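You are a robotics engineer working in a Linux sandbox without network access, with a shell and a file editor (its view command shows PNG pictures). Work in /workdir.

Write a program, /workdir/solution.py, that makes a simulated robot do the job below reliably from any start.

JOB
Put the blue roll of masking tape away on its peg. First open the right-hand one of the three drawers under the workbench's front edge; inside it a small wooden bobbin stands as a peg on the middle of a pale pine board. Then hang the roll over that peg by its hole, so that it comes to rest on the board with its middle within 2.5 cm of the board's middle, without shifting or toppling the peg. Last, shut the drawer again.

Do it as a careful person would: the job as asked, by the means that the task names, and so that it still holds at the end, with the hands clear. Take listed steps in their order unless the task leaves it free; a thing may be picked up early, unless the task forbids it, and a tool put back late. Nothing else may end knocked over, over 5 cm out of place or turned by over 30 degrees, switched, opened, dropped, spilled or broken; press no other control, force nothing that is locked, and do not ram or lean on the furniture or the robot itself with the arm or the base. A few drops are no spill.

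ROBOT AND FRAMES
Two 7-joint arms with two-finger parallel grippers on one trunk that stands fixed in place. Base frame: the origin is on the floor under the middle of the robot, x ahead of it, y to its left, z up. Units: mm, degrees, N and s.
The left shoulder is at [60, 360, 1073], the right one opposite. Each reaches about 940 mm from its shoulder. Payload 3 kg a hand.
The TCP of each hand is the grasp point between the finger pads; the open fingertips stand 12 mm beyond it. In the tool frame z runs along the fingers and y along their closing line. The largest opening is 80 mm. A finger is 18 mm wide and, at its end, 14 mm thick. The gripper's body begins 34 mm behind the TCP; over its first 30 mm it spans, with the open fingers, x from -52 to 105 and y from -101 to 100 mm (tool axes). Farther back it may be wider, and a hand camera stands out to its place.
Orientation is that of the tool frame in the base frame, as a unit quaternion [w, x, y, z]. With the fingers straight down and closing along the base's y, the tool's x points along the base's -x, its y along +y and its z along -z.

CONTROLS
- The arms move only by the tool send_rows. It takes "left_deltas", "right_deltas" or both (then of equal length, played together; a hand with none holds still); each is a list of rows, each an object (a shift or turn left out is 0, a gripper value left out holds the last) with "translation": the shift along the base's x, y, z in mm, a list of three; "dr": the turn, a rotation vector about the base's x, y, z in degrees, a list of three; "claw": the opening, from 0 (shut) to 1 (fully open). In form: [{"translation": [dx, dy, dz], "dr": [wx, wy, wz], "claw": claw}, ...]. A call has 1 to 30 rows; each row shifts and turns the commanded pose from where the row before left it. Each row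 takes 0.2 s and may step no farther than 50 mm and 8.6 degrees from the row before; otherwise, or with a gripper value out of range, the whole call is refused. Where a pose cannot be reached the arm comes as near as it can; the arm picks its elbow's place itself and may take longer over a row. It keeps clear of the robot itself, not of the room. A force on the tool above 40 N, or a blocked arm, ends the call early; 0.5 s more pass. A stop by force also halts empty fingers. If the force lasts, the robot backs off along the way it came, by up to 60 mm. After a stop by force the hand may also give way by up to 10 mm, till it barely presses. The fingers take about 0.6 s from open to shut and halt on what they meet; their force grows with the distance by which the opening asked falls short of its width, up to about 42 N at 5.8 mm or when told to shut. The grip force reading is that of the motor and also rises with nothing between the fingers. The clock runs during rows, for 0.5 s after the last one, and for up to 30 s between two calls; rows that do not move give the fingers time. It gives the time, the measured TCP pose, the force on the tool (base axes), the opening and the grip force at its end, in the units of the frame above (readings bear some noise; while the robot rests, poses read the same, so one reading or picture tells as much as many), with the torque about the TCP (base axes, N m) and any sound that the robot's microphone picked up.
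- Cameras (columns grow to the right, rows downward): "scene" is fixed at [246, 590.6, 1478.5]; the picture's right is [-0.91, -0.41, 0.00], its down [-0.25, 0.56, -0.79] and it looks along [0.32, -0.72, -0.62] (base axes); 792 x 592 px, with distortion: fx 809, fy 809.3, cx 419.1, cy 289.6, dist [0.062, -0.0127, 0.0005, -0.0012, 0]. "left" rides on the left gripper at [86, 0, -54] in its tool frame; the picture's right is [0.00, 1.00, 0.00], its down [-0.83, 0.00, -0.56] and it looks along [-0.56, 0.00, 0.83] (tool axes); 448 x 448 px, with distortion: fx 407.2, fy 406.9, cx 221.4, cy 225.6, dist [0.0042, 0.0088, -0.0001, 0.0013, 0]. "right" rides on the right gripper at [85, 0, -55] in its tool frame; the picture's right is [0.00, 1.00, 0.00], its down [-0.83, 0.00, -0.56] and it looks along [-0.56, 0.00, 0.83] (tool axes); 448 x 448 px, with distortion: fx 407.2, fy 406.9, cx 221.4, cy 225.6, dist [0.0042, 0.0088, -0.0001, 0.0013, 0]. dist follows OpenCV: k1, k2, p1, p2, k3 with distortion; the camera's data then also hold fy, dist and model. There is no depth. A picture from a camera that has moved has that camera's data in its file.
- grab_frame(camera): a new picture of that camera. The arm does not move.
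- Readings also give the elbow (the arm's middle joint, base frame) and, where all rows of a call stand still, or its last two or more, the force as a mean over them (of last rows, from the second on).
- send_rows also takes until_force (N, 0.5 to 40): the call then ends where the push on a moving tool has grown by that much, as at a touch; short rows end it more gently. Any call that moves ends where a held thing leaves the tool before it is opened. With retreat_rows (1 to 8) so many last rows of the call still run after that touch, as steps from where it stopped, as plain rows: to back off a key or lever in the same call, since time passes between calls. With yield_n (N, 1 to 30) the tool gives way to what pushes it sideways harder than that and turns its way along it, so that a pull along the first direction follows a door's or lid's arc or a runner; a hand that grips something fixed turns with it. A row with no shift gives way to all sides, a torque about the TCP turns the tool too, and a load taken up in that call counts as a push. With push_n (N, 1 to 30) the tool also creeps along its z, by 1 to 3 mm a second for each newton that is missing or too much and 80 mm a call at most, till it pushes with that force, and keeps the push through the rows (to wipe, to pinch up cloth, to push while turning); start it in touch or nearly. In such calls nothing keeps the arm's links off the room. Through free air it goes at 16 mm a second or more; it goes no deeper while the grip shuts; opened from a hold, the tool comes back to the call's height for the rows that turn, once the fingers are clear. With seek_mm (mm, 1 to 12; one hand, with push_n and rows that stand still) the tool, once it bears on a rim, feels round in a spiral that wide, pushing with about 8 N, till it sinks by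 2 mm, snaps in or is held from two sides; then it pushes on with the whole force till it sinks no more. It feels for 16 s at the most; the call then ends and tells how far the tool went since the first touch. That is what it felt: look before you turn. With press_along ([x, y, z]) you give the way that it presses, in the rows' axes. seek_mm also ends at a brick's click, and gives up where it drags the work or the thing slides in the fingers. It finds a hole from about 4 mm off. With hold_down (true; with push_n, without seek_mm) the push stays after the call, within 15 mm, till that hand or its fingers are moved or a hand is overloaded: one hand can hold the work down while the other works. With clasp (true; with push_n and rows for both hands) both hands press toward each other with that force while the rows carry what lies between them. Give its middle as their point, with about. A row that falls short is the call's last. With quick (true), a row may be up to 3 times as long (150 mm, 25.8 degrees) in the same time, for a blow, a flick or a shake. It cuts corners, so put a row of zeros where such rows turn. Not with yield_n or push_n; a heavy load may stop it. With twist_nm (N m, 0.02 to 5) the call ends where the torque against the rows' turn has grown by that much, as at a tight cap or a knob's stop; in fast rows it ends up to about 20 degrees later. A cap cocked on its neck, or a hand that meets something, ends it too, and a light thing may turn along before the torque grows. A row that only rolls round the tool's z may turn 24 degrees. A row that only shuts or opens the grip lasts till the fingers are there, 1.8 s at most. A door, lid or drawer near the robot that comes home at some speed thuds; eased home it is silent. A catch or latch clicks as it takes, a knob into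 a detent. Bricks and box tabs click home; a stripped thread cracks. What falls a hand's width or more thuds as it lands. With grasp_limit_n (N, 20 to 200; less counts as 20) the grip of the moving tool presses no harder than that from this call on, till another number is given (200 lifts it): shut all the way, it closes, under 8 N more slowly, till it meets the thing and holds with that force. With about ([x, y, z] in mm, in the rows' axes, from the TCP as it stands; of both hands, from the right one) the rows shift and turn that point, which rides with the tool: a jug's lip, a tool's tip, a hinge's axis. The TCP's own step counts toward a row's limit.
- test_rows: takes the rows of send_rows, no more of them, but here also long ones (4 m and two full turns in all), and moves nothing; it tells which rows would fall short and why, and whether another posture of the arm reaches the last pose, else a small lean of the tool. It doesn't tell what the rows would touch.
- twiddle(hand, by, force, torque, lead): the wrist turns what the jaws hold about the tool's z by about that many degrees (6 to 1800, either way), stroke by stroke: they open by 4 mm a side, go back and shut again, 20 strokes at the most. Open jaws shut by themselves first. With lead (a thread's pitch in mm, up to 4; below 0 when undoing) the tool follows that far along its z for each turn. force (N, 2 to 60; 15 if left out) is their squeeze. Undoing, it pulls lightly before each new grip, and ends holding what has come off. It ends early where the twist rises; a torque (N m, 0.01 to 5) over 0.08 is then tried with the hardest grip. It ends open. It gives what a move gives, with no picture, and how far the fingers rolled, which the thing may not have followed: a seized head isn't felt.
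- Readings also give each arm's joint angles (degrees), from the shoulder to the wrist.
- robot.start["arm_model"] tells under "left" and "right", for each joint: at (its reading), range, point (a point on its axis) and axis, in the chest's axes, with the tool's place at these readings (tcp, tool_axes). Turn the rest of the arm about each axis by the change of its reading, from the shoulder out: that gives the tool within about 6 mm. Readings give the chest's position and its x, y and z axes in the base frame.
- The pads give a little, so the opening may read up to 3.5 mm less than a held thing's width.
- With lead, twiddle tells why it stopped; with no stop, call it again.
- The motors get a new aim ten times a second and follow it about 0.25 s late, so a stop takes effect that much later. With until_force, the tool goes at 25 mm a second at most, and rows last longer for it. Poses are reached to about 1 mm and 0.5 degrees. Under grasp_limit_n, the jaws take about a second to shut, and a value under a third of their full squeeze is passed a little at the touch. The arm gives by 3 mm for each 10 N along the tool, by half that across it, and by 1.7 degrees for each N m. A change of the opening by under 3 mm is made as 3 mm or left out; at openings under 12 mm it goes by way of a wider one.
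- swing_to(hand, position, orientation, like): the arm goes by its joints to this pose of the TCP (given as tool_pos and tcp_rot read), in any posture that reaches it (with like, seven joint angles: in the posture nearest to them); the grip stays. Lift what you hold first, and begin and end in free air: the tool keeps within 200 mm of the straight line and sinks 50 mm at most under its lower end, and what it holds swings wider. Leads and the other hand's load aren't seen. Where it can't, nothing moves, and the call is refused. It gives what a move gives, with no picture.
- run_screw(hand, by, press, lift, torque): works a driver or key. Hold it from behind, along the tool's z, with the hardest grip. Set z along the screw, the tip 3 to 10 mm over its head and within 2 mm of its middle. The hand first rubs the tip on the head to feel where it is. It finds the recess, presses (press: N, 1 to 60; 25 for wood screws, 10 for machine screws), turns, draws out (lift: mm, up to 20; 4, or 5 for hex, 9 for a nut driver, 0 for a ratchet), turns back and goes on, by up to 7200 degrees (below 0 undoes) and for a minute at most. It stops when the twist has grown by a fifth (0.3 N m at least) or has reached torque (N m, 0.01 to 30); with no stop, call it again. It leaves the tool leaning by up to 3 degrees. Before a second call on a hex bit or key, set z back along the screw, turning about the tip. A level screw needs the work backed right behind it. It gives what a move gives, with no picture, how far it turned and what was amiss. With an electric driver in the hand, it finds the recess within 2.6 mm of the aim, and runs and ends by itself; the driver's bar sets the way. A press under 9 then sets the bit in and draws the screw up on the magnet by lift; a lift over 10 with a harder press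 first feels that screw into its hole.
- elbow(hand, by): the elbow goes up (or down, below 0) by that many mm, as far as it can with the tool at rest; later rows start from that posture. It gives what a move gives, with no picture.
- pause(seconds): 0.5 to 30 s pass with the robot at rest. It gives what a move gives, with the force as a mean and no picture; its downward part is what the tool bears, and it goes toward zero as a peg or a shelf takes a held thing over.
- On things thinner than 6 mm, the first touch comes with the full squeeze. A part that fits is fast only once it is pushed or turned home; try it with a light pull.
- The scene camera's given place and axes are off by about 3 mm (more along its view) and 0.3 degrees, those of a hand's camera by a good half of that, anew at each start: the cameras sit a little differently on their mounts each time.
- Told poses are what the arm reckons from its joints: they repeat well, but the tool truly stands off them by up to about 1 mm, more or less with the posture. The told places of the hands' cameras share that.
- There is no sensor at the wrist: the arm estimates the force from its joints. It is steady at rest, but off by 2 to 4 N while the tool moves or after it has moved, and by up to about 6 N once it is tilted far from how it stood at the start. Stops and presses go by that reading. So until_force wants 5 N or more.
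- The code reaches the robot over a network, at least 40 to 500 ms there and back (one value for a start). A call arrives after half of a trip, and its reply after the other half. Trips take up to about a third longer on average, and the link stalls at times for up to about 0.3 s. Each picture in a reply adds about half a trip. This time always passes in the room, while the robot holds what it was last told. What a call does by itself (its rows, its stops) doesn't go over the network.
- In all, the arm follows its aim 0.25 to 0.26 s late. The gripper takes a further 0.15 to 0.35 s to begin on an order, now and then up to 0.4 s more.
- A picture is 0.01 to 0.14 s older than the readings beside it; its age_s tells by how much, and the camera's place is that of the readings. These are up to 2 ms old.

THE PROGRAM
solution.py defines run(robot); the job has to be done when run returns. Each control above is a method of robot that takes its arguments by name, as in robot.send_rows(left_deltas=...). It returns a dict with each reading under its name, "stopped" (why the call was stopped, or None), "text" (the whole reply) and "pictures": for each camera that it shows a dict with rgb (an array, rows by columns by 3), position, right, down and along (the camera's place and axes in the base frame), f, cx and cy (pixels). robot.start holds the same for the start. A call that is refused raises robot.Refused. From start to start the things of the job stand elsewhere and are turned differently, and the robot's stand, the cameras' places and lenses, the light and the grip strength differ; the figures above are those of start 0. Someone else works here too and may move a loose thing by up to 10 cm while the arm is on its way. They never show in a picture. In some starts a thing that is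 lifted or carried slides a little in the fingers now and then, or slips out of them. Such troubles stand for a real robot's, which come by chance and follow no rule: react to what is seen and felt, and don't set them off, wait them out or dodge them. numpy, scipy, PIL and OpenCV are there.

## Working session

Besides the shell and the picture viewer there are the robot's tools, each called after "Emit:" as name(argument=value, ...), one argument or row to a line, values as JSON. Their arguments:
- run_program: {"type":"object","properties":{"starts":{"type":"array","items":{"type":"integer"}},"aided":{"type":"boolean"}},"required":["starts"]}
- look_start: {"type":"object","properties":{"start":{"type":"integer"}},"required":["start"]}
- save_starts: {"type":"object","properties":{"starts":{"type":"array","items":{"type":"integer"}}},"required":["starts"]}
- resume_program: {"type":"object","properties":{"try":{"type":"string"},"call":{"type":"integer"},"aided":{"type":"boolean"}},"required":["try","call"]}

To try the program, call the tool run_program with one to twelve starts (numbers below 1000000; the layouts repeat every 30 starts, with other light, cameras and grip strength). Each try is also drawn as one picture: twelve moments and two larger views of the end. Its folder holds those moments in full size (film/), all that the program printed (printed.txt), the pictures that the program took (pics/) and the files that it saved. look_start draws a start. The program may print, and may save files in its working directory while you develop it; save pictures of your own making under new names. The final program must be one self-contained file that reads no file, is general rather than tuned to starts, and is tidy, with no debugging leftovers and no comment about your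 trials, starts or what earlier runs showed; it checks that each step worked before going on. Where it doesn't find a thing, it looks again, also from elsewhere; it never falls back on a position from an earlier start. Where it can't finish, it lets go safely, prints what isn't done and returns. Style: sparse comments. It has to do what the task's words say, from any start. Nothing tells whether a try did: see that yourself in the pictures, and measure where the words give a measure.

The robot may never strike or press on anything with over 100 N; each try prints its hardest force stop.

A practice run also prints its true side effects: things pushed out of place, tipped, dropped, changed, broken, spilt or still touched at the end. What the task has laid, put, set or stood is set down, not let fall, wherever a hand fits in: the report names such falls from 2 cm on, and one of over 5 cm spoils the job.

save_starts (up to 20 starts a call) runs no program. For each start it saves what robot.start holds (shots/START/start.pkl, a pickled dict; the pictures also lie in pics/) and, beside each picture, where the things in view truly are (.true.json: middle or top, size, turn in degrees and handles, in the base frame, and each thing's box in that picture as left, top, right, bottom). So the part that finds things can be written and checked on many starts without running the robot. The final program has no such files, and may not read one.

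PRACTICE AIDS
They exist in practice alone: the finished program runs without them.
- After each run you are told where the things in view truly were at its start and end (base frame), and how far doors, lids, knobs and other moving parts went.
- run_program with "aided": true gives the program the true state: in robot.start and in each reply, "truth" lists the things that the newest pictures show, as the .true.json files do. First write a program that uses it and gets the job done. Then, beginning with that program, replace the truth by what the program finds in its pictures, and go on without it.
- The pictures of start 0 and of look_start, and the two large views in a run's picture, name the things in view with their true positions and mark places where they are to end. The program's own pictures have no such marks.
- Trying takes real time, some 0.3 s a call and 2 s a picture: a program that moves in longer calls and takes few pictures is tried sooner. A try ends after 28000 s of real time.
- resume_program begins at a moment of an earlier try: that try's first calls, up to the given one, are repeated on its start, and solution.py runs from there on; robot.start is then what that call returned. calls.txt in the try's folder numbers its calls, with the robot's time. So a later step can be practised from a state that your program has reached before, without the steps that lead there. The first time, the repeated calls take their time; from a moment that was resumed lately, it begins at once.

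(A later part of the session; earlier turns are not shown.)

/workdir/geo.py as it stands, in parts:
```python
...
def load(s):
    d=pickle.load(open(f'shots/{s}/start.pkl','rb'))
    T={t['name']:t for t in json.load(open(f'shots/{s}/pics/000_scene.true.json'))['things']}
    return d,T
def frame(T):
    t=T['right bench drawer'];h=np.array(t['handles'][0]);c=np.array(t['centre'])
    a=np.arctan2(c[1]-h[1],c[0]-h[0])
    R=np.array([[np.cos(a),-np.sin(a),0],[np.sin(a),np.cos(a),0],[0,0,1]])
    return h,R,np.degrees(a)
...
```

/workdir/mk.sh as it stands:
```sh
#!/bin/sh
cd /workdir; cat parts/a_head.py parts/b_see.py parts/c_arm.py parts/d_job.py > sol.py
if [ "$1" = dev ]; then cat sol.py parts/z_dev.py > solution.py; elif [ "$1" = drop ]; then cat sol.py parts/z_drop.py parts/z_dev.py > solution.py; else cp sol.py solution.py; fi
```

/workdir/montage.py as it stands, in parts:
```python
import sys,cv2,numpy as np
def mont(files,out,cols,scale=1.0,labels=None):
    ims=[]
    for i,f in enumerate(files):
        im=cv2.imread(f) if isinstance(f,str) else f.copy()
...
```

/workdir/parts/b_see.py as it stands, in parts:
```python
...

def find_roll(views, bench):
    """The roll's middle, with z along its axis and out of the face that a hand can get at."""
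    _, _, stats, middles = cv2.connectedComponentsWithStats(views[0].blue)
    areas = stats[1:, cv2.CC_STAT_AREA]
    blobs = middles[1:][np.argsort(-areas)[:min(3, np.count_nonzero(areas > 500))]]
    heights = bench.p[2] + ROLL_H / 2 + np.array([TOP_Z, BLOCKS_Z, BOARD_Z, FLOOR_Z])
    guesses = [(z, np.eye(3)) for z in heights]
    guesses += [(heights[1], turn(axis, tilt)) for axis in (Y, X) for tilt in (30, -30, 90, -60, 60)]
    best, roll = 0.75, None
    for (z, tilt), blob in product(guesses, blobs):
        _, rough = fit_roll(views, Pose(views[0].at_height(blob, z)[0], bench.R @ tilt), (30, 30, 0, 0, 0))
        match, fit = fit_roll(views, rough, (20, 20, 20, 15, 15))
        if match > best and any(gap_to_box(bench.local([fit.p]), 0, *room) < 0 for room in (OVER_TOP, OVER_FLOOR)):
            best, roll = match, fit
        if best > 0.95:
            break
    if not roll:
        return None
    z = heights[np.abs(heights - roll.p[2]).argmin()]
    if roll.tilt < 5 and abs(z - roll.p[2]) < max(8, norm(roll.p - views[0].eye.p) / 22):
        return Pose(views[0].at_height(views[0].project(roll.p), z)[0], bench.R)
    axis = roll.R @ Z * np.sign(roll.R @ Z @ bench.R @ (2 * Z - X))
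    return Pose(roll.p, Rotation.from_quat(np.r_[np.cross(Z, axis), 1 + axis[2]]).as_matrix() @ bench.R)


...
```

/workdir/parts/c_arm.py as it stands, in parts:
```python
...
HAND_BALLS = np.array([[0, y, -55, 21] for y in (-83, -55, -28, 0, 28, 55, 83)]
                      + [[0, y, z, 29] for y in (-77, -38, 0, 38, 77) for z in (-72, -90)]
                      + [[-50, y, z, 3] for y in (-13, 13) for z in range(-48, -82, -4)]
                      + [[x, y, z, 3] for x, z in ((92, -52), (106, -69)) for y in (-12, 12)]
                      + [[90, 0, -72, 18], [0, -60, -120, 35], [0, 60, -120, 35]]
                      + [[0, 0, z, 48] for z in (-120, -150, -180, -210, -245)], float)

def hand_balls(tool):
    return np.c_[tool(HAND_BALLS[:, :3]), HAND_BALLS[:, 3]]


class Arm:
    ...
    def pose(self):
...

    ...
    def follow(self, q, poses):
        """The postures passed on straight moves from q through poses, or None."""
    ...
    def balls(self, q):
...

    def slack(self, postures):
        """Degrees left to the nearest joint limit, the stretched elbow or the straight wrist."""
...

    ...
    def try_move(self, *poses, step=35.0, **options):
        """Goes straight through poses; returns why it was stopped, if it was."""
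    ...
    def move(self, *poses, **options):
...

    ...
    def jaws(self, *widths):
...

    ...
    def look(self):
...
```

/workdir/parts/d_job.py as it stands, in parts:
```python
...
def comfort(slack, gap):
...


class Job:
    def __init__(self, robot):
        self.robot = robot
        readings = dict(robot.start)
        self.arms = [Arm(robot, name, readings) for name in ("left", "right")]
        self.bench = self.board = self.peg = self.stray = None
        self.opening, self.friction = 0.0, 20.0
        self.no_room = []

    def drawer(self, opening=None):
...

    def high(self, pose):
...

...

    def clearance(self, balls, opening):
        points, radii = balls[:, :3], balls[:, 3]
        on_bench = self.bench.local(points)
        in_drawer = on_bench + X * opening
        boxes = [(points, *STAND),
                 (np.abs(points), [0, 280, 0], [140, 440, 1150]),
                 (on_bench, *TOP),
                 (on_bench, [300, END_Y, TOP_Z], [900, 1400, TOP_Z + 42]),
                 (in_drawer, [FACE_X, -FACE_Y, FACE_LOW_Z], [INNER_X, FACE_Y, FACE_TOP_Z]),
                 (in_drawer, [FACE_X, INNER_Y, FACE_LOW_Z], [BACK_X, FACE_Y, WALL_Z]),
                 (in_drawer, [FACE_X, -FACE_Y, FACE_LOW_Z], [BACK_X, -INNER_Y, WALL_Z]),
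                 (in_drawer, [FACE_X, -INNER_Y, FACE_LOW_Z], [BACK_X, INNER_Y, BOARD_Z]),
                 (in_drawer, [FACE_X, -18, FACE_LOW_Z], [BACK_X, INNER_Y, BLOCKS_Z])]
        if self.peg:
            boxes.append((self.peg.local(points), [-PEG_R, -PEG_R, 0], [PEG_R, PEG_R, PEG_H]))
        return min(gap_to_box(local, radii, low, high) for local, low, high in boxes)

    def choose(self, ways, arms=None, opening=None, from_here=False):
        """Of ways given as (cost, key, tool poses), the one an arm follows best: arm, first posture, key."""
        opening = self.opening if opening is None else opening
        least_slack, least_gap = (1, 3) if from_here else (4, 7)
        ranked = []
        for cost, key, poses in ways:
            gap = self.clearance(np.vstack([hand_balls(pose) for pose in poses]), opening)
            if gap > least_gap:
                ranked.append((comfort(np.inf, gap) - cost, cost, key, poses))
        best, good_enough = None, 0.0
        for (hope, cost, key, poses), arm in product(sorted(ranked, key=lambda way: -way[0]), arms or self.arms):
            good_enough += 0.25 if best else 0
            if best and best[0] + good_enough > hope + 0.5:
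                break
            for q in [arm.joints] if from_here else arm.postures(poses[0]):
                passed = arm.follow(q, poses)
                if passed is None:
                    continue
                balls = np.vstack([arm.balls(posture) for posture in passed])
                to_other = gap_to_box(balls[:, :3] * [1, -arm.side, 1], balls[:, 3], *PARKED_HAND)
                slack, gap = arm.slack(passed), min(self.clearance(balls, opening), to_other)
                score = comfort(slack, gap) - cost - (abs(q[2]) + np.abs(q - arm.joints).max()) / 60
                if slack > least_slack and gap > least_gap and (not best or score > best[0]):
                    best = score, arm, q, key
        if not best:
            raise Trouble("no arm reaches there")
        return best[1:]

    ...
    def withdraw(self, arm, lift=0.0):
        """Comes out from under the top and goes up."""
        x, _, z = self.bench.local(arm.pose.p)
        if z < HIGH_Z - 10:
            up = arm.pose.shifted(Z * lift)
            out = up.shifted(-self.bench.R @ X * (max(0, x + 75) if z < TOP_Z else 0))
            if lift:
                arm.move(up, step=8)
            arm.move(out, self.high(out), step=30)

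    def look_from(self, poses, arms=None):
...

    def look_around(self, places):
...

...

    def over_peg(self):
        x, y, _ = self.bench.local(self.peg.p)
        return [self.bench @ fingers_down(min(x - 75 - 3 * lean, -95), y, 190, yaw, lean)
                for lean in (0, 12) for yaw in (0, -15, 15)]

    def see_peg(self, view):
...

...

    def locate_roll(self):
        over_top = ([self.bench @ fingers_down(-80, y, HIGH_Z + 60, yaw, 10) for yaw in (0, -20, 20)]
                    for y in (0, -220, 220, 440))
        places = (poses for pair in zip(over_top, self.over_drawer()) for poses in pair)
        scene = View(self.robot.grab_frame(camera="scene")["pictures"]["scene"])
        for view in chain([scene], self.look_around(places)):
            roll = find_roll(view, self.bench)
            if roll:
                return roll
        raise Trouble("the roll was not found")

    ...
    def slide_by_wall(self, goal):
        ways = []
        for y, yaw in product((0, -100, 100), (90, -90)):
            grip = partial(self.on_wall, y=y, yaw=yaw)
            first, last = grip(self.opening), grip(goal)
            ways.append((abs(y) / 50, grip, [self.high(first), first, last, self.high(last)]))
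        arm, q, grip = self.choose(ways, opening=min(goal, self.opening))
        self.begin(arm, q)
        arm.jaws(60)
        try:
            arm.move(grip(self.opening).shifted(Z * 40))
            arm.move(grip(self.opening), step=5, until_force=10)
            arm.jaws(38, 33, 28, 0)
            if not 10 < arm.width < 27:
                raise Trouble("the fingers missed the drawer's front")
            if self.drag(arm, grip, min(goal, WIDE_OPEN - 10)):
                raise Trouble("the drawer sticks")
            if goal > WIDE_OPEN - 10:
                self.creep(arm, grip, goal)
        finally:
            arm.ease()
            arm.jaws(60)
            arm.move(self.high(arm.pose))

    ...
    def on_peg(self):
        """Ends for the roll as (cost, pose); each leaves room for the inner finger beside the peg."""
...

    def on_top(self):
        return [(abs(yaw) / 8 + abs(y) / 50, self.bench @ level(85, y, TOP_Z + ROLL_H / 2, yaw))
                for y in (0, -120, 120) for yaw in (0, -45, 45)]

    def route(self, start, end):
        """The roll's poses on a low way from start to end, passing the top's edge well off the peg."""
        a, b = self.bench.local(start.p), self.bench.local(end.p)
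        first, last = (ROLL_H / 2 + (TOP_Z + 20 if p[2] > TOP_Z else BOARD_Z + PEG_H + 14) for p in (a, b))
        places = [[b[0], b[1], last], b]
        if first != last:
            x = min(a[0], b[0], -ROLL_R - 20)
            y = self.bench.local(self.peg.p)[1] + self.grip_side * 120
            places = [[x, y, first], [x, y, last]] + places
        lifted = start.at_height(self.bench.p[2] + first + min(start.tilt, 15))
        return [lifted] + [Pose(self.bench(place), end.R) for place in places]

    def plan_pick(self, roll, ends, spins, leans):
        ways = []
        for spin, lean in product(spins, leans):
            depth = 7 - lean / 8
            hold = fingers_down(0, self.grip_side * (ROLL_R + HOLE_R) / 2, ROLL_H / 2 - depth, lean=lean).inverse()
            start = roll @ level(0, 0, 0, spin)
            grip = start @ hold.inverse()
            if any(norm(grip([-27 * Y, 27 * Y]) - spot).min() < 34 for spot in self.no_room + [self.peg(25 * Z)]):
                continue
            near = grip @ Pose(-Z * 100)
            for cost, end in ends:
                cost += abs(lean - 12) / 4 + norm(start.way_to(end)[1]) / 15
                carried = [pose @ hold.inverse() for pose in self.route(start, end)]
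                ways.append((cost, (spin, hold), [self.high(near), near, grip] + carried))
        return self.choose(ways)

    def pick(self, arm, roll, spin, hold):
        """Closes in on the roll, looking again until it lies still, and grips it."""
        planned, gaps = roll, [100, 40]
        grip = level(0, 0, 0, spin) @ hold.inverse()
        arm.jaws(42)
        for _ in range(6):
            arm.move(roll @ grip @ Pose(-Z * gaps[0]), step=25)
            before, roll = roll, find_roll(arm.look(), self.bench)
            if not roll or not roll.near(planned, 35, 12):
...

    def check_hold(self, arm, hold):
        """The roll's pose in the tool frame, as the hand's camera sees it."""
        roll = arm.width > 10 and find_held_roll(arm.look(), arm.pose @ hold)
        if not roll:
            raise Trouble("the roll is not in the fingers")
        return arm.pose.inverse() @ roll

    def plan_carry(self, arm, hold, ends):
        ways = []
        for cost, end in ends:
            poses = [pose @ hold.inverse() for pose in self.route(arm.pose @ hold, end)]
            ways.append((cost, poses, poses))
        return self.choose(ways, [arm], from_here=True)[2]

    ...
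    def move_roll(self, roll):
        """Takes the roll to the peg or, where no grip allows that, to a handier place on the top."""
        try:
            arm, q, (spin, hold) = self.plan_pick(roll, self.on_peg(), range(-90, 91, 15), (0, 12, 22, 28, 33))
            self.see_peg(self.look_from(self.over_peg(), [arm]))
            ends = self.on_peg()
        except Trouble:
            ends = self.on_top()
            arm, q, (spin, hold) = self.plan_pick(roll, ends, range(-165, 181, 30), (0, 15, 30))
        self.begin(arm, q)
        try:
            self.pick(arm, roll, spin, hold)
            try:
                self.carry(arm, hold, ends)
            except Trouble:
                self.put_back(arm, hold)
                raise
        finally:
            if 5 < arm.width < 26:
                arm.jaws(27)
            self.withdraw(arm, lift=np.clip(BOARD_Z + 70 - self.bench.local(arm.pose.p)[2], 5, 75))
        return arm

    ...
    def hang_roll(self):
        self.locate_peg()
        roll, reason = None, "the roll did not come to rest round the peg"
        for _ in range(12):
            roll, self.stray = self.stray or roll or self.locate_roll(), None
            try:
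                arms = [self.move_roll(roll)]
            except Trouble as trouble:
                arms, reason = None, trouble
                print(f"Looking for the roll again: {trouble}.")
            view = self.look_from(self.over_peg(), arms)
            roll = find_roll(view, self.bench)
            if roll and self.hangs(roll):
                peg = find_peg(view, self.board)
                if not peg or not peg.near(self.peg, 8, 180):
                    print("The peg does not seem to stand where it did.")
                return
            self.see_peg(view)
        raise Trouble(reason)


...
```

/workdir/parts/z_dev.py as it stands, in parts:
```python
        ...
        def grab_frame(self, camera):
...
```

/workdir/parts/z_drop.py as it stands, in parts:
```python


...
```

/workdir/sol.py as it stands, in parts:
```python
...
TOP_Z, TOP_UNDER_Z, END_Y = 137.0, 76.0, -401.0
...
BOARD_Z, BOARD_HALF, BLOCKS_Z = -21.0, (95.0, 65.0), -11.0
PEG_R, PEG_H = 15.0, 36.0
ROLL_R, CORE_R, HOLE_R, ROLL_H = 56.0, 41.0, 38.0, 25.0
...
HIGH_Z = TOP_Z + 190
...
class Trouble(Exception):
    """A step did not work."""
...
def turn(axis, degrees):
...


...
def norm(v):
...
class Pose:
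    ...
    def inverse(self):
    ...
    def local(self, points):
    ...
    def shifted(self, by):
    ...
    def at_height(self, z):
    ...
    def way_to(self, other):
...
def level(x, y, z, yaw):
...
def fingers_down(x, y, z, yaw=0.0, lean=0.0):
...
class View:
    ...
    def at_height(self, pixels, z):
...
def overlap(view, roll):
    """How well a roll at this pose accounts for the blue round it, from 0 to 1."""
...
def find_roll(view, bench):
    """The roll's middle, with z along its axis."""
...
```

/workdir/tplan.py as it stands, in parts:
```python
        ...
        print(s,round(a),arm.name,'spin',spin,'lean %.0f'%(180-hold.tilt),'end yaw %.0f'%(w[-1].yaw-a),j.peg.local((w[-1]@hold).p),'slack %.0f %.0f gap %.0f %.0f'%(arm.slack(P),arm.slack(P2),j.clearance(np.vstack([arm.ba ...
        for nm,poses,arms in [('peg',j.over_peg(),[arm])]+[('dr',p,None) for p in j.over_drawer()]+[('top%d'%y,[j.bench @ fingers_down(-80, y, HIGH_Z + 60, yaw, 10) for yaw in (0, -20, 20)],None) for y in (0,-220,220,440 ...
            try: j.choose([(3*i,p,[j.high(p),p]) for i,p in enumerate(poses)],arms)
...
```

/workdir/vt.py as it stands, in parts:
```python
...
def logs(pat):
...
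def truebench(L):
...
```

```bash
cd /workdir && cp parts/d_job.py parts/d_job2.py && python - <<'E'
s=open('parts/d_job.py').read()
def rep(a,b):
    global s
    assert s.count(a)==1,(a,s.count(a))
    s=s.replace(a,b)
rep('''class Job:
''','''def half_height(roll):
    return ROLL_R * np.sin(np.radians(roll.tilt)) + ROLL_H / 2 * abs(roll.R[2, 2])


class Job:
''')
rep("self.no_room = []","self.no_room, self.side_views = [], []")
rep('''    def clearance(self, balls, opening):
        points, radii = balls[:, :3], balls[:, 3]
        on_bench = self.bench.local(points)
        in_drawer = on_bench + X * opening
''','''    def clearance(self, balls, opening=None):
        points, radii = balls[:, :3], balls[:, 3]
        on_bench, in_drawer = self.bench.local(points), self.drawer(opening).local(points)
''')
rep('''    def choose(self, ways, arms=None, opening=None, from_here=False):
        """Of ways given as (cost, key, tool poses), the one an arm follows best: arm, first posture, key."""
        opening = self.opening if opening is None else opening
''','''    def raised(self, tool, by):
        """The tool lifted, and drawn back only as far as the top's edge demands."""
        poses = [tool.shifted(by * Z - abs(by) * slope * self.bench.R @ X) for slope in (0, 0.25, 0.5)]
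        return max(poses, key=lambda pose: min(self.clearance(hand_balls(pose)), 8))

    def choose(self, ways, arms=None, opening=None, from_here=False):
        """Of ways given as (cost, key, tool poses), the one an arm follows best: arm, first posture, key."""
''')
rep("gap = self.clearance(np.vstack([hand_balls(pose) for pose in poses]), opening)","gap = self.clearance(hand_balls(*poses), opening)")
rep('''        x, _, z = self.bench.local(arm.pose.p)
        if z < HIGH_Z - 10:
            up = arm.pose.shifted(Z * lift)
            out = up.shifted(-self.bench.R @ X * (max(0, x + 75) if z < TOP_Z else 0))
''','''        z = self.bench.local(arm.pose.p)[2]
        if z < HIGH_Z - 10:
            up = self.raised(arm.pose, lift)
            out = up.shifted(-self.bench.R @ X * (max(0, self.bench.local(up.p)[0] + 75) if z < TOP_Z else 0))
''')
rep('''    def over_peg(self):
        x, y, _ = self.bench.local(self.peg.p)
        return [self.bench @ fingers_down(min(x - 75 - 3 * lean, -95), y, 190, yaw, lean)
                for lean in (0, 12) for yaw in (0, -15, 15)]
''','''    def over(self, thing, yaws=(0, -15, 15)):
        x, y, _ = self.bench.local(thing.p)
        return [self.bench @ level(min(x, -20), y, 0, yaw) @ fingers_down(-75 - 3 * lean, 0, 190, lean=lean)
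                for lean in (0, 12, -12) for yaw in yaws]
''')
rep('''    def locate_roll(self):
''','''    def survey(self, roll):
        """Makes sure of a roll that does not lie flat on the top by looking at it from two sides."""
        self.side_views = []
        if self.bench.local(roll.p)[2] > TOP_UNDER_Z:
            return Pose(roll.p, self.bench.R).at_height(self.bench.p[2] + TOP_Z + ROLL_H / 2)
        places = (self.over(roll, side * np.array([25, 12, 0])) for side in (-1, 1))
        self.side_views = list(self.look_around(places))
        return find_roll(self.side_views, self.bench) if self.side_views else None

    def locate_roll(self, glimpsed):
''')
rep('''        scene = View(self.robot.grab_frame(camera="scene")["pictures"]["scene"])
        for view in chain([scene], self.look_around(places)):
            roll = find_roll(view, self.bench)
            if roll:
                return roll
''','''        scene = View(self.robot.grab_frame(camera="scene")["pictures"]["scene"])
        sightings = (find_roll([view], self.bench) for view in chain([scene], self.look_around(places)))
        for roll in map(self.survey, filter(None, chain([glimpsed], sightings))):
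            if roll:
                return roll
''')
a=s.index("    def on_top(self):"); b=s.index("    def check_hold(")
s=s[:a]+'''    def on_top(self):
        ends = []
        for y, yaw, slant in product((0, -120, 120), range(-135, 181, 45), (0, -25, 25)):
            end = Pose([80, y, TOP_Z], turn(Z, yaw) @ turn(Y, slant))
            ends.append((abs(y) / 50 + abs(yaw) / 30 + abs(slant) / 3, self.bench @ end.shifted(Z * half_height(end))))
        return ends

    def routes(self, tool, hold, ends):
        """For each end its cost and the tool's poses on a low way there, passing the top's edge well off the peg."""
        def passage(place):
            return TOP_Z + 20 if place[2] > TOP_Z else BOARD_Z + PEG_H + 12

        start, grip = tool @ hold, hold.inverse()
        a = self.bench.local(start.p)
        lifted = self.raised(tool, passage(a) + half_height(start) - a[2])
        for cost, end in ends:
            b = self.bench.local(end.p)
            places = [[b[0], b[1], passage(b)]]
            if passage(a) != passage(b):
                x = min(a[0], b[0], -ROLL_R - 20)
                y = self.bench.local(self.peg.p)[1] + self.grip_side * 120
                places = [[x, y, passage(a)], [x, y, passage(b)]] + places
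            rolls = [Pose(self.bench(place) + Z * half_height(end), end.R) for place in places] + [end]
            yield cost, [lifted] + [roll @ grip for roll in rolls]

    def plan_pick(self, roll, ends, sides, spins, leans):
        ways = []
        for side, spin, lean in product(sides, spins, leans):
            depth = max(7 - abs(lean) / 8, 3)
            hold = fingers_down(0, side * (ROLL_R + HOLE_R) / 2, ROLL_H / 2 - depth, lean=lean).inverse()
            grip = roll @ level(0, 0, 0, spin) @ hold.inverse()
            near = grip @ Pose(-Z * 100)
            room = min(norm(grip([-27 * Y, 27 * Y]) - spot).min() for spot in self.no_room + [self.peg(25 * Z)])
            if room < 34 or self.clearance(hand_balls(near, grip)) < 7:
                continue
            for cost, carried in self.routes(grip, hold, ends):
                twist = norm(grip.way_to(carried[-1])[1])
                if twist < 125:
                    cost += abs(lean - 12) / 4 + twist / 15
                    ways.append((cost, (spin, hold), [self.high(near), near, grip] + carried))
        return self.choose(ways)

    def pick(self, arm, roll, spin, hold):
        """Closes in on the roll, looking again until it lies still, and grips it."""
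        planned, gaps = roll, [100, 40]
        grip = level(0, 0, 0, spin) @ hold.inverse()
        arm.jaws(42)
        for _ in range(6):
            arm.move(roll @ grip @ Pose(-Z * gaps[0]), step=25)
            before, roll = roll, find_roll([arm.look()] + self.side_views, self.bench)
            if not roll or not roll.near(planned, 35, 12):
                self.stray = roll
                raise Trouble("the roll is no longer where it was")
            if roll.near(before, 3, 6):
                gaps.pop(0)
            if not gaps:
                break
        else:
            raise Trouble("the roll does not lie still")
        goal = roll @ grip
        arm.try_move(goal, step=5, until_force=8)
        if not arm.pose.near(goal, 5, 5):
            self.no_room.append(goal(-27 * np.sign(hold.p[1]) * Y))
            raise Trouble("the fingers met something on the way to the roll")
        arm.jaws(28, 0)

'''+s[b:]
rep('''        ways = []
        for cost, end in ends:
            poses = [pose @ hold.inverse() for pose in self.route(arm.pose @ hold, end)]
            ways.append((cost, poses, poses))
''','''        ways = [(cost, poses, poses) for cost, poses in self.routes(arm.pose, hold, ends)]
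''')
rep('''            arm, q, (spin, hold) = self.plan_pick(roll, self.on_peg(), range(-90, 91, 15), (0, 12, 22, 28, 33))
            self.see_peg(self.look_from(self.over_peg(), [arm]))
''','''            grips = [self.grip_side], range(-90, 91, 15), (0, 12, 22, 28, 33)
            arm, q, (spin, hold) = self.plan_pick(roll, self.on_peg(), *grips)
            self.see_peg(self.look_from(self.over(self.peg), [arm]))
''')
rep('''            arm, q, (spin, hold) = self.plan_pick(roll, ends, range(-165, 181, 30), (0, 15, 30))
''','''            arm, q, (spin, hold) = self.plan_pick(roll, ends, (1, -1), range(-165, 181, 15), range(-60, 61, 10))
''')
rep('''            if 5 < arm.width < 26:
                arm.jaws(27)
''','''            if 5 < arm.width < 30:
                arm.jaws(max(arm.width, 18) + 9)
''')
rep("roll, self.stray = self.stray or roll or self.locate_roll(), None","roll, self.stray = self.locate_roll(self.stray or roll), None")
rep('''            view = self.look_from(self.over_peg(), arms)
            roll = find_roll(view, self.bench)''','''            view = self.look_from(self.over(self.peg), arms)
            roll = find_roll([view], self.bench)''')
open('parts/d_job.py','w').write(s)
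s=open('parts/c_arm.py').read()
rep('''def hand_balls(tool):
    return np.c_[tool(HAND_BALLS[:, :3]), HAND_BALLS[:, 3]]''','''def hand_balls(*tools):
    return np.vstack([np.c_[tool(HAND_BALLS[:, :3]), HAND_BALLS[:, 3]] for tool in tools])''')
open('parts/c_arm.py','w').write(s)
E
./mk.sh dev
cat > t9.py <<'E'
import geo,time,types,sys,pickle,glob
from sol import *
np.set_printoptions(precision=0,suppress=True,linewidth=200)
def toolpose(r,c): return Pose(r[c+'_tool_pos'],Rotation.from_quat(np.roll(r[c+'_tcp_rot'],-1)).as_matrix())
def mk(e):
    tag,c,p,T,r=e[:5]
    return View(p) if c=='scene' else View(p,toolpose(r,c),r[c+'_grip_width'])
for f in sorted(glob.glob('runs/011*/log.pkl'))[int(sys.argv[1])::2]:
    s=int(f.split('start')[1].split('/')[0]);L=pickle.load(open(f,'rb'))
    d,T=geo.load(s);h,R,a=geo.frame(T)
    j=Job(types.SimpleNamespace(start=d));j.bench=level(*h,a);j.opening=359
    j.peg=Pose(np.array(L[-1][3]['beech bobbin']['centre'])-18*Z,j.bench.R)
    roll=find_roll([mk(e) for e in L[-3:]],j.bench);t=time.time()
    print(s,j.bench.local(roll.p),'tilt %.0f'%roll.tilt,end=' ')
    for nm,ends,g in (('direct',j.on_peg(),([1],range(-90,91,15),(0,12,22,28,33))),('via top',j.on_top(),((1,-1),range(-165,181,15),range(-60,61,10)))):
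      try:
        arm,q,(spin,hold)=j.plan_pick(roll,ends,*g)
        g=roll@level(0,0,0,spin)@hold.inverse();P=arm.follow(q,[g@Pose(-Z*100),g])
        arm.readings.update({arm.name+'_joint angles':P[-1],arm.name+'_tool_pos':g.p,arm.name+'_tcp_rot':np.roll(Rotation.from_matrix(g.R).as_quat(),1)})
        w=j.plan_carry(arm,hold,ends);P2=arm.follow(P[-1],w)
        print(nm,arm.name,'spin',spin,'side %.0f lean %.0f'%(-hold.p[1],np.degrees(np.arcsin(hold.inverse().R[0,2]))),'end yaw %.0f tilt %.0f'%(w[-1].yaw-a,(w[-1]@hold).tilt),'slack %.0f %.0f gap %.0f %.0f'%(arm.slack(P),arm.slack(P2),j.clearance(np.vstack([arm.balls(x) for x in P])),j.clearance(np.vstack([arm.balls(x) for x in P2]))),end=' ')
        break
      except Trouble as e: print(nm,'FAIL',end=' ')
    print('t %.1f'%(time.time()-t),flush=True)
E
(OMP_NUM_THREADS=1 timeout 550 python t9.py 0 > /tmp/a.txt 2>&1 &) ; OMP_NUM_THREADS=1 timeout 550 python t9.py 1 > /tmp/b.txt 2>&1; sleep 10; cat /tmp/a.txt /tmp/b.txt
```

```text
0 [-32.  31. -16.] tilt 24 direct FAIL via top left spin -15 side -47 lean 50 end yaw 0 tilt 0 slack 9 11 gap 8 10 t 2.0
11 [-187.   39.  -15.] tilt 20 direct left spin -45 side 47 lean 12 end yaw 21 tilt 0 slack 12 17 gap 7 14 t 1.8
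17 [-26.  82. -34.] tilt 0 direct FAIL via top FAIL t 3.3
23 [-178.   18.  -15.] tilt 20 direct left spin -75 side 47 lean 12 end yaw 21 tilt 0 slack 18 16 gap 20 9 t 1.4
3 [-22.  57. -13.] tilt 27 direct FAIL via top FAIL t 0.2
Traceback (most recent call last):
  File "/workdir/t9.py", line 14, in <module>
    print(s,j.bench.local(roll.p),'tilt %.0f'%roll.tilt,end=' ')
                          ^^^^^^
AttributeError: 'NoneType' object has no attribute 'p'
10 [-119.   73.    2.] tilt 0 direct right spin 30 side 47 lean 12 end yaw 21 tilt 0 slack 28 18 gap 27 15 t 0.9
13 [-98.   0.   2.] tilt 0 direct right spin 0 side 47 lean 12 end yaw 0 tilt 0 slack 34 25 gap 48 16 t 0.3
2 [-69. 161. -12.] tilt 24 direct FAIL via top right spin 15 side -47 lean 40 end yaw -45 tilt 0 slack 27 26 gap 19 13 t 0.8
28 [-98.  16. -11.] tilt 26 direct left spin 15 side 47 lean 12 end yaw 10 tilt 0 slack 50 23 gap 15 16 t 0.5
5 [ -41. -123.    9.] tilt 93 direct FAIL via top right spin -150 side 47 lean 40 end yaw 90 tilt 25 slack 28 24 gap 16 13 t 1.5
8 [-22.  29. -14.] tilt 21 direct FAIL via top FAIL t 0.2
```

```bash
cd /workdir && cat > t10.py <<'E'
import geo,time,types,sys,pickle,glob
from sol import *
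np.set_printoptions(precision=0,suppress=True,linewidth=200)
d,T=geo.load(3);h,R,a=geo.frame(T)
j=Job(types.SimpleNamespace(start=d));j.bench=level(*h,a);j.opening=359
j.peg=j.bench@Pose([-70,-110,BOARD_Z])
for p,t in (([-26,82,-33.5],0),([-10,82,-33.5],0),([-40,82,-33.5],0),([-22,57,-13],26),([-22,29,-14],21),([0,57,-13],26),([-25,98,40],-78),([-20,98,10],-90)):
    roll=j.bench@Pose(p,turn(Y,t));print(p,t)
    for depth in (3,-2):
      for cant in ((0,),(-10,10)):
        res=[]
        for side,spin,lean,c in product((1,-1),range(-175,181,5),range(-60,61,5),cant):
            g=roll@level(0,0,0,spin)@fingers_down(0,side*47,12.5-depth,lean=lean)@Pose([0,0,0],turn(X,c))
            res.append((round(j.clearance(hand_balls(g,g@Pose(-Z*100),g@Pose(-Z*50)))),side,spin,lean,c))
        print('   ',depth,sorted(res)[::-1][:4])
E
OMP_NUM_THREADS=1 python t10.py &
cat > t11.py <<'E'
from vt import *
np.set_printoptions(precision=1,suppress=True,linewidth=200)
for n,L in logs('011_start7'):
    b=truebench(L);V=[mk(e) for e in L[-3:]];t=Pose(L[-1][3]['masking tape']['centre'],b.R)
    print([overlap(v,t) for v in V])
    for vs in ([0],[1],[2],[1,2]):
        r=find_roll([V[i] for i in vs],b);print(vs,r and (b.local(r.p),r.tilt))
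    mont([np.dstack([v.blue*255]*3) for v in V]+[e[2]['rgb'][:,:,::-1] for e in L[-3:]],'v/a.png',3,1,['']*6)
E
OMP_NUM_THREADS=1 python t11.py; wait
```

```text
[np.float64(0.6626074498567335), np.float64(0.7123084527928819), np.float64(0.5467295091389814)]
[0] (array([-35.1, 146. , -33.5]), np.float64(0.0))
[1] (array([-34.3, 144.7, -33.5]), np.float64(0.0))
[2] None
[1, 2] None
[-26, 82, -33.5] 0
    3 [(10, -1, -15, 15, 0), (10, -1, -20, 15, 0), (8, 1, 25, 15, 0), (8, -1, -25, 15, 0)]
    3 [(9, -1, -20, 10, -10), (8, -1, -10, 15, -10), (8, -1, -15, 15, -10), (8, -1, -20, 15, -10)]
    -2 [(9, -1, -20, 15, 0), (7, 1, 20, 15, 0), (6, 1, 135, -30, 0), (6, 1, 130, -30, 0)]
    -2 [(13, -1, -20, 15, -10), (12, -1, -25, 15, -10), (10, -1, -15, 15, -10), (10, -1, -30, 15, -10)]
[-10, 82, -33.5] 0
    3 [(1, 1, 25, 20, 0), (1, 1, 20, 20, 0), (1, 1, 15, 20, 0), (1, -1, -15, 20, 0)]
    3 [(1, -1, -20, 15, -10), (0, 1, 130, -25, 10), (0, -1, -130, -25, -10), (-1, 1, 40, 20, 10)]
    -2 [(1, 1, 20, 20, 0), (1, -1, -20, 20, 0), (0, 1, 130, -35, 0), (0, 1, 15, 20, 0)]
    -2 [(4, -1, -20, 20, -10), (4, -1, -25, 20, -10), (3, 1, 130, -30, 10), (3, -1, -130, -30, -10)]
[-40, 82, -33.5] 0
    3 [(17, -1, -20, 10, 0), (15, -1, -15, 10, 0), (14, -1, -25, 10, 0), (11, 1, 130, -20, 0)]
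    3 [(11, -1, -10, 10, -10), (11, -1, -20, 5, -10), (10, -1, -15, 10, -10), (10, -1, -15, 5, -10)]
    -2 [(16, -1, -20, 10, 0), (15, 1, 30, 15, 0), (15, -1, -10, 15, 0), (15, -1, -15, 15, 0)]
    -2 [(15, -1, -15, 10, -10), (15, -1, -20, 10, -10), (15, -1, -25, 10, -10), (14, -1, -20, 5, -10)]
[-22, 57, -13] 26
    3 [(7, 1, 25, 55, 0), (7, 1, 20, 55, 0), (7, -1, -20, 55, 0), (7, -1, -25, 55, 0)]
    3 [(10, 1, 30, 55, 10), (10, 1, 25, 55, 10), (10, 1, 20, 55, 10), (10, -1, -20, 55, -10)]
    -2 [(7, 1, 30, 55, 0), (7, -1, -30, 55, 0), (5, 1, 35, 55, 0), (5, 1, 25, 55, 0)]
    -2 [(11, 1, 30, 55, 10), (11, -1, -30, 55, -10), (10, 1, 35, 55, 10), (10, -1, -35, 55, -10)]
[-22, 29, -14] 21
    3 [(7, 1, 25, 45, 0), (7, -1, -25, 45, 0), (6, 1, 25, 50, 0), (6, 1, 20, 50, 0)]
    3 [(10, 1, 125, -60, 10), (10, 1, 30, 45, 10), (10, 1, 25, 45, 10), (10, -1, -25, 45, -10)]
    -2 [(9, 1, 30, 50, 0), (9, -1, -30, 50, 0), (8, 1, 25, 50, 0), (8, -1, -25, 50, 0)]
    -2 [(13, 1, 30, 50, 10), (13, -1, -30, 50, -10), (11, 1, 25, 50, 10), (11, -1, -25, 50, -10)]
[0, 57, -13] 26
    3 [(-3, 1, 30, 60, 0), (-3, -1, -30, 60, 0), (-4, 1, 40, 60, 0), (-4, 1, 35, 60, 0)]
    3 [(-1, 1, 40, 60, 10), (-1, 1, 35, 60, 10), (-1, -1, -35, 60, -10), (-1, -1, -40, 60, -10)]
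    -2 [(-7, 1, 35, 60, 0), (-7, 1, 30, 60, 0), (-7, 1, 25, 60, 0), (-7, -1, -25, 60, 0)]
    -2 [(-4, 1, 35, 60, 10), (-4, 1, 30, 60, 10), (-4, -1, -30, 60, -10), (-4, -1, -35, 60, -10)]
[-25, 98, 40] -78
    3 [(38, 1, -155, 15, 0), (38, 1, -160, 15, 0), (38, -1, 155, 15, 0), (37, 1, -150, 15, 0)]
    3 [(39, 1, -160, 15, 10), (39, 1, -160, 10, 10), (38, 1, -155, 10, 10), (38, 1, -165, 15, 10)]
    -2 [(42, 1, -155, 15, 0), (42, 1, -160, 15, 0), (42, -1, 155, 15, 0), (39, 1, -35, -25, 0)]
    -2 [(43, 1, -155, 10, 10), (43, 1, -160, 15, 10), (42, 1, -155, 15, 10), (41, 1, -150, 10, 10)]
[-20, 98, 10] -90
    3 [(18, 1, -30, -50, 0), (18, -1, 30, -50, 0), (16, 1, -160, 35, 0), (15, 1, -25, -50, 0)]
    3 [(21, 1, -35, -45, 10), (21, 1, -40, -45, 10), (21, -1, 40, -45, -10), (21, -1, 35, -45, -10)]
    -2 [(18, 1, -20, -55, 0), (18, 1, -25, -55, 0), (18, 1, -30, -50, 0), (18, 1, -30, -55, 0)]
    -2 [(22, 1, -30, -50, 10), (22, 1, -35, -50, 10), (22, 1, -40, -50, 10), (22, -1, 40, -50, -10)]
```

View /workdir/v/a.png

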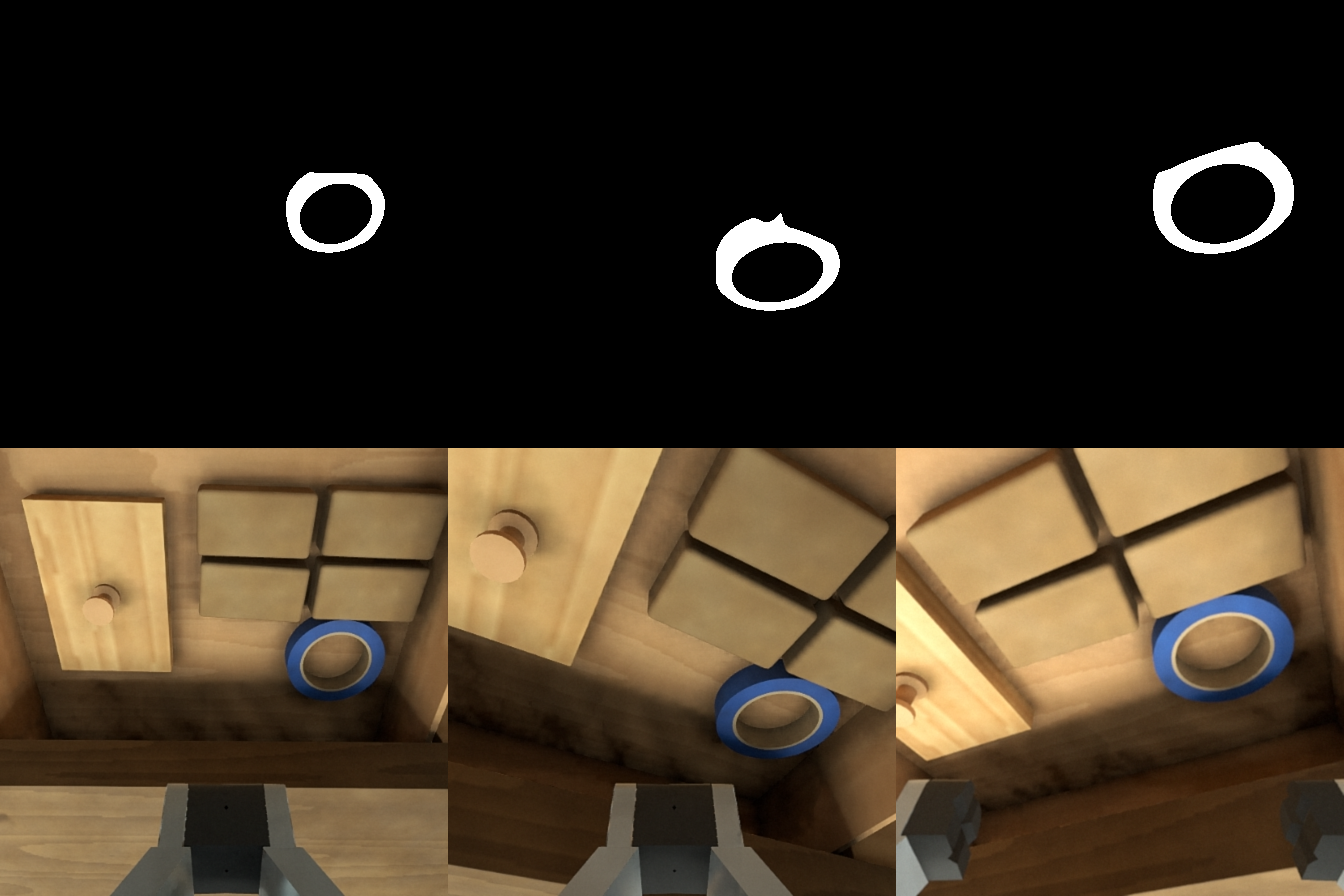

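```bash
cd /workdir && python - <<'E'
s=open('parts/d_job.py').read()
def rep(a,b):
    global s
    assert s.count(a)==1,(a,s.count(a))
    s=s.replace(a,b)
rep("def choose(self, ways, arms=None, opening=None, from_here=False):","def choose(self, ways, arms=None, opening=None, from_here=False, least_gap=7):")
rep("        least_slack, least_gap = (1, 3) if from_here else (4, 7)\n","        least_slack = 1 if from_here else 4\n")
rep("self.choose(ways, [arm], from_here=True)[2]","self.choose(ways, [arm], from_here=True, least_gap=3)[2]")
a=s.index("    def plan_pick("); b=s.index("    def pick(")
s=s[:a]+'''    def plan_pick(self, roll, ends, styles, least_gap):
        grips = []
        for side, spin, lean in styles:
            depth = max(7 - abs(lean) / 8, 3)
            hold = fingers_down(0, side * (ROLL_R + HOLE_R) / 2, ROLL_H / 2 - depth, lean=lean).inverse()
            grip = roll @ level(0, 0, 0, spin) @ hold.inverse()
            near = grip @ Pose(-Z * 100)
            if all(norm(grip([-27 * Y, 27 * Y]) - spot).min() > 34 for spot in self.no_room + [self.peg(25 * Z)]):
                cost = abs(lean - 12) / 4
                rank = cost - comfort(0, self.clearance(hand_balls(near, grip)))
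                grips.append((rank, cost, spin, hold, [self.high(near), near, grip]))
        ways = []
        for _, cost, spin, hold, approach in sorted(grips, key=lambda grip: grip[0])[:80]:
            for end_cost, carried in self.routes(approach[-1], hold, ends):
                twist = norm(approach[-1].way_to(carried[-1])[1])
                if twist < 125:
                    ways.append((cost + end_cost + twist / 15, (spin, hold), approach + carried))
        return self.choose(ways, least_gap=least_gap)

'''+s[b:]
rep('''            grips = [self.grip_side], range(-90, 91, 15), (0, 12, 22, 28, 33)
            arm, q, (spin, hold) = self.plan_pick(roll, self.on_peg(), *grips)
''','''            styles = product([self.grip_side], range(-90, 91, 15), (0, 12, 22, 28, 33))
            arm, q, (spin, hold) = self.plan_pick(roll, self.on_peg(), styles, least_gap=7)
''')
rep('''            ends = self.on_top()
            arm, q, (spin, hold) = self.plan_pick(roll, ends, (1, -1), range(-165, 181, 15), range(-60, 61, 10))
''','''            ends, styles = self.on_top(), product((1, -1), range(-175, 180, 10), range(-60, 61, 5))
            arm, q, (spin, hold) = self.plan_pick(roll, ends, styles, least_gap=3)
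''')
rep('''        scene = View(self.robot.grab_frame(camera="scene")["pictures"]["scene"])
        sightings = (find_roll([view], self.bench) for view in chain([scene], self.look_around(places)))
''','''        sightings = (find_roll([view], self.bench, 0.65) for view in self.look_around(places))
''')
rep("return find_roll(self.side_views, self.bench) if self.side_views else None","return find_roll(self.side_views, self.bench, 0.6) if self.side_views else None")
rep('''            before, roll = roll, find_roll([arm.look()] + self.side_views, self.bench)
''','''            before = roll
            roll = find_roll([arm.look()] + self.side_views, self.bench, 0.6 if self.side_views else 0.75)
''')
rep('''        roll, reason = None, "the roll did not come to rest round the peg"
''','''        roll = find_roll([View(self.robot.grab_frame(camera="scene")["pictures"]["scene"])], self.bench)
        reason = "the roll did not come to rest round the peg"
''')
open('parts/d_job.py','w').write(s)
s=open('parts/b_see.py').read()
rep("def find_roll(views, bench):","def find_roll(views, bench, least=0.75):")
rep("best, roll = 0.75, None","best, roll = least, None")
open('parts/b_see.py','w').write(s)
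s=open('t9.py').read()
rep("([1],range(-90,91,15),(0,12,22,28,33))","(product([1],range(-90,91,15),(0,12,22,28,33)),7)")
rep("((1,-1),range(-165,181,15),range(-60,61,10))","(product((1,-1),range(-175,180,10),range(-60,61,5)),3)")
rep("L[-3:]],j.bench)","L[-3:]],j.bench,.6)")
open('t9.py','w').write(s)
s=open('tplan.py').read()
rep("range(-90,91,15),(0,12,22,28,33))","product([1],range(-90,91,15),(0,12,22,28,33)),7)")
rep("j.over_peg()","j.over(j.peg)")
open('tplan.py','w').write(s)
E
./mk.sh dev
(OMP_NUM_THREADS=1 timeout 550 python t9.py 0 > /tmp/a.txt 2>&1 &) ; OMP_NUM_THREADS=1 timeout 550 python t9.py 1 > /tmp/b.txt 2>&1; sleep 10; cat /tmp/a.txt /tmp/b.txt
(OMP_NUM_THREADS=1 timeout 400 python -u tplan.py 345 > /tmp/a.txt 2>&1 &) ; OMP_NUM_THREADS=1 timeout 400 python -u tplan.py 175 > /tmp/b.txt 2>&1; sleep 20; cat /tmp/a.txt /tmp/b.txt
```

```text
0 [-32.  31. -16.] tilt 24 direct FAIL via top left spin -15 side -47 lean 45 end yaw 0 tilt 0 slack 13 15 gap 11 14 t 4.4
11 [-187.   39.  -15.] tilt 20 direct left spin -45 side 47 lean 12 end yaw 21 tilt 0 slack 12 17 gap 7 14 t 2.1
17 [-26.  82. -34.] tilt 0 direct FAIL via top right spin 25 side 47 lean 15 end yaw 0 tilt 0 slack 31 29 gap 8 10 t 3.5
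23 [-178.   18.  -15.] tilt 20 direct left spin -75 side 47 lean 12 end yaw 21 tilt 0 slack 18 16 gap 20 9 t 1.7
3 [-22.  57. -13.] tilt 27 direct FAIL via top left spin 25 side 47 lean 55 end yaw 0 tilt 25 slack 26 14 gap 8 15 t 5.5
10 [-119.   73.    2.] tilt 0 direct right spin 30 side 47 lean 12 end yaw 21 tilt 0 slack 28 18 gap 27 15 t 1.0
13 [-98.   0.   2.] tilt 0 direct right spin 0 side 47 lean 12 end yaw 0 tilt 0 slack 34 25 gap 48 16 t 0.4
2 [-69. 161. -12.] tilt 24 direct FAIL via top right spin 5 side -47 lean 30 end yaw 0 tilt 0 slack 22 19 gap 11 13 t 4.0
28 [-98.  16. -11.] tilt 26 direct left spin 15 side 47 lean 12 end yaw 10 tilt 0 slack 50 23 gap 15 16 t 0.7
5 [ -41. -123.    9.] tilt 93 direct FAIL via top right spin -155 side 47 lean 40 end yaw 90 tilt 25 slack 26 25 gap 16 13 t 3.3
8 [-22.  29. -14.] tilt 21 direct FAIL via top right spin 15 side 47 lean 50 end yaw 0 tilt 0 slack 10 9 gap 7 12 t 5.1
0 3 left spin 0 lean 28 end yaw 21 [-13.    6.   12.5] slack 25 19 gap 21 14 t 2.1 
1 1 left spin -15 lean 33 end yaw 21 [-3.   9.  12.5] slack 20 10 gap 13 9 t 2.6 
2 1 right spin 30 lean 33 end yaw 21 [-3.   9.  12.5] slack 27 9 gap 13 9 t 2.3 
3 -4 left spin 15 lean 28 end yaw 21 [-13.    6.   12.5] slack 22 23 gap 21 14 t 1.2 
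4 0 left spin 15 lean 28 end yaw 21 [-13.    6.   12.5] slack 34 20 gap 21 14 t 1.4 
5 -6 left spin 30 lean 33 end yaw 21 [-3.   9.  12.5] slack 32 11 gap 47 9 t 2.3 
6 6 left spin -15 lean 33 end yaw 21 [-3.   9.  12.5] slack 17 10 gap 12 9 t 1.7 
7 -46 right spin 30 lean 28 end yaw 21 [-13.    6.   12.5] slack 14 15 gap 21 14 t 2.4 
8 5 right spin 15 lean 33 end yaw 21 [-3.   9.  12.5] slack 27 10 gap 13 9 t 2.3 
9 -3 left spin 30 lean 33 end yaw 21 [-3.   9.  12.5] slack 21 14 gap 47 9 t 1.8 
10 -2 right spin 15 lean 33 end yaw 21 [-3.   9.  12.5] slack 34 10 gap 13 9 t 2.2 
11 0 left spin 15 lean 33 end yaw 21 [-3.   9.  12.5] slack 23 12 gap 18 9 t 2.1 
12 -6 left spin -30 lean 33 end yaw 21 [-3.   9.  12.5] slack 28 13 gap 13 9 t 2.3 
13 3 left spin 15 lean 33 end yaw 21 [-3.   9.  12.5] slack 17 9 gap 13 9 t 1.7 
14 -6 right spin 15 lean 33 end yaw 21 [-3.   9.  12.5] slack 13 10 gap 13 9 t 2.1 
15 -1 right spin 30 lean 33 end yaw 21 [-3.   9.  12.5] slack 21 10 gap 47 9 t 1.9 
16 7 right spin 30 lean 33 end yaw 21 [-3.   9.  12.5] slack 14 9 gap 13 9 t 1.6 
17 2 left spin 30 lean 33 end yaw 21 [-3.   9.  12.5] slack 38 21 gap 13 9 t 0.7 
18 5 right spin -15 lean 33 end yaw 21 [-3.   9.  12.5] slack 33 14 gap 12 9 t 2.0 
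19 -2 right spin 15 lean 33 end yaw 21 [-3.   9.  12.5] slack 18 9 gap 13 9 t 2.3 
20 2 left spin 15 lean 28 end yaw 21 [-13.    6.   12.5] slack 12 14 gap 38 14 t 2.3 
0 3 left spin -15 lean 12 end yaw -21 [ 3.   9.  12.5] slack 48 26 gap 48 16 t 0.9 
1 1 right spin -15 lean 0 end yaw -10 [-0.   9.  12.5] slack 30 22 gap 52 16 t 1.1 
2 1 left spin 15 lean 0 end yaw -10 [-0.   9.  12.5] slack 27 22 gap 52 16 t 0.8 
3 -4 left spin 0 lean 12 end yaw -21 [ 3.   9.  12.5] slack 43 24 gap 48 16 t 0.6 
4 0 left spin 15 lean 12 end yaw -21 [ 3.   9.  12.5] slack 50 22 gap 48 16 t 0.9 
5 -6 right spin -15 lean 0 end yaw -10 [ 0.   9.  12.5] slack 54 24 gap 52 16 t 0.8 
6 6 left spin -15 lean 0 end yaw -10 [-0.   9.  12.5] slack 52 18 gap 52 16 t 1.0 
7 -46 right spin 30 lean 0 end yaw -10 [-0.   9.  12.5] slack 49 22 gap 43 16 t 1.0 
8 5 right spin 60 lean 12 end yaw -21 [ 3.   9.  12.5] slack 27 21 gap 42 16 t 0.6 
9 -3 right spin -15 lean 0 end yaw -10 [ 0.   9.  12.5] slack 58 25 gap 52 16 t 0.6 
10 -2 left spin -15 lean 0 end yaw -10 [ 0.   9.  12.5] slack 45 24 gap 52 16 t 0.6 
11 0 left spin -15 lean 0 end yaw -10 [ 0.   9.  12.5] slack 39 27 gap 52 16 t 0.6 
12 -6 left spin 15 lean 0 end yaw -10 [ 0.   9.  12.5] slack 31 25 gap 52 16 t 1.0 
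13 3 left spin 0 lean 0 end yaw -10 [-0.   9.  12.5] slack 48 23 gap 52 16 t 0.7 
14 -6 right spin -15 lean 0 end yaw -10 [ 0.   9.  12.5] slack 31 25 gap 52 16 t 0.6 
15 -1 left spin -15 lean 0 end yaw -10 [-0.   9.  12.5] slack 55 26 gap 52 16 t 0.6 
16 7 left spin 0 lean 28 end yaw -21 [ 3.   9.  12.5] slack 12 8 gap 21 11 t 0.7 
17 2 left spin 30 lean 22 end yaw -21 [ 3.   9.  12.5] slack 27 20 gap 31 14 t 0.6 
18 5 left spin -15 lean 0 end yaw -10 [ 0.   9.  12.5] slack 52 25 gap 52 16 t 0.6 
19 -2 right spin -15 lean 12 end yaw -21 [ 3.   9.  12.5] slack 34 19 gap 48 16 t 0.6 
20 2 left spin -15 lean 0 end yaw -10 [-0.   9.  12.5] slack 51 25 gap 52 16 t 0.6 
21 -5 left spin -15 lean 0 end yaw -10 [ 0.   9.  12.5] slack 55 25 gap 52 16 t 0.7 
22 0 left spin -15 lean 0 end yaw -10 [ 0.   9.  12.5] slack 47 24 gap 52 16 t 0.7 
23 46 left spin -30 lean 12 end yaw -21 [ 3.   9.  12.5] slack 42 24 gap 48 16 t 0.5 no top-220 
24 41 left spin -15 lean 0 end yaw -10 [-0.   9.  12.5] slack 44 27 gap 52 16 t 0.6 
25 -5 left spin -15 lean 0 end yaw -10 [ 0.   9.  12.5] slack 55 24 gap 52 16 t 0.6 
26 -42 right spin -15 lean 0 end yaw -10 [ 0.   9.  12.5] slack 54 28 gap 52 16 t 0.6 no top440 
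27 -2 left spin 0 lean 0 end yaw -10 [ 0.   9.  12.5] slack 32 23 gap 52 16 t 0.8 
28 0 left spin 0 lean 0 end yaw -10 [ 0.   9.  12.5] slack 32 27 gap 52 16 t 0.7 
29 -39 left spin 45 lean 12 end yaw -21 [ 3.   9.  12.5] slack 24 21 gap 50 16 t 0.6 no top220 no top440 
```

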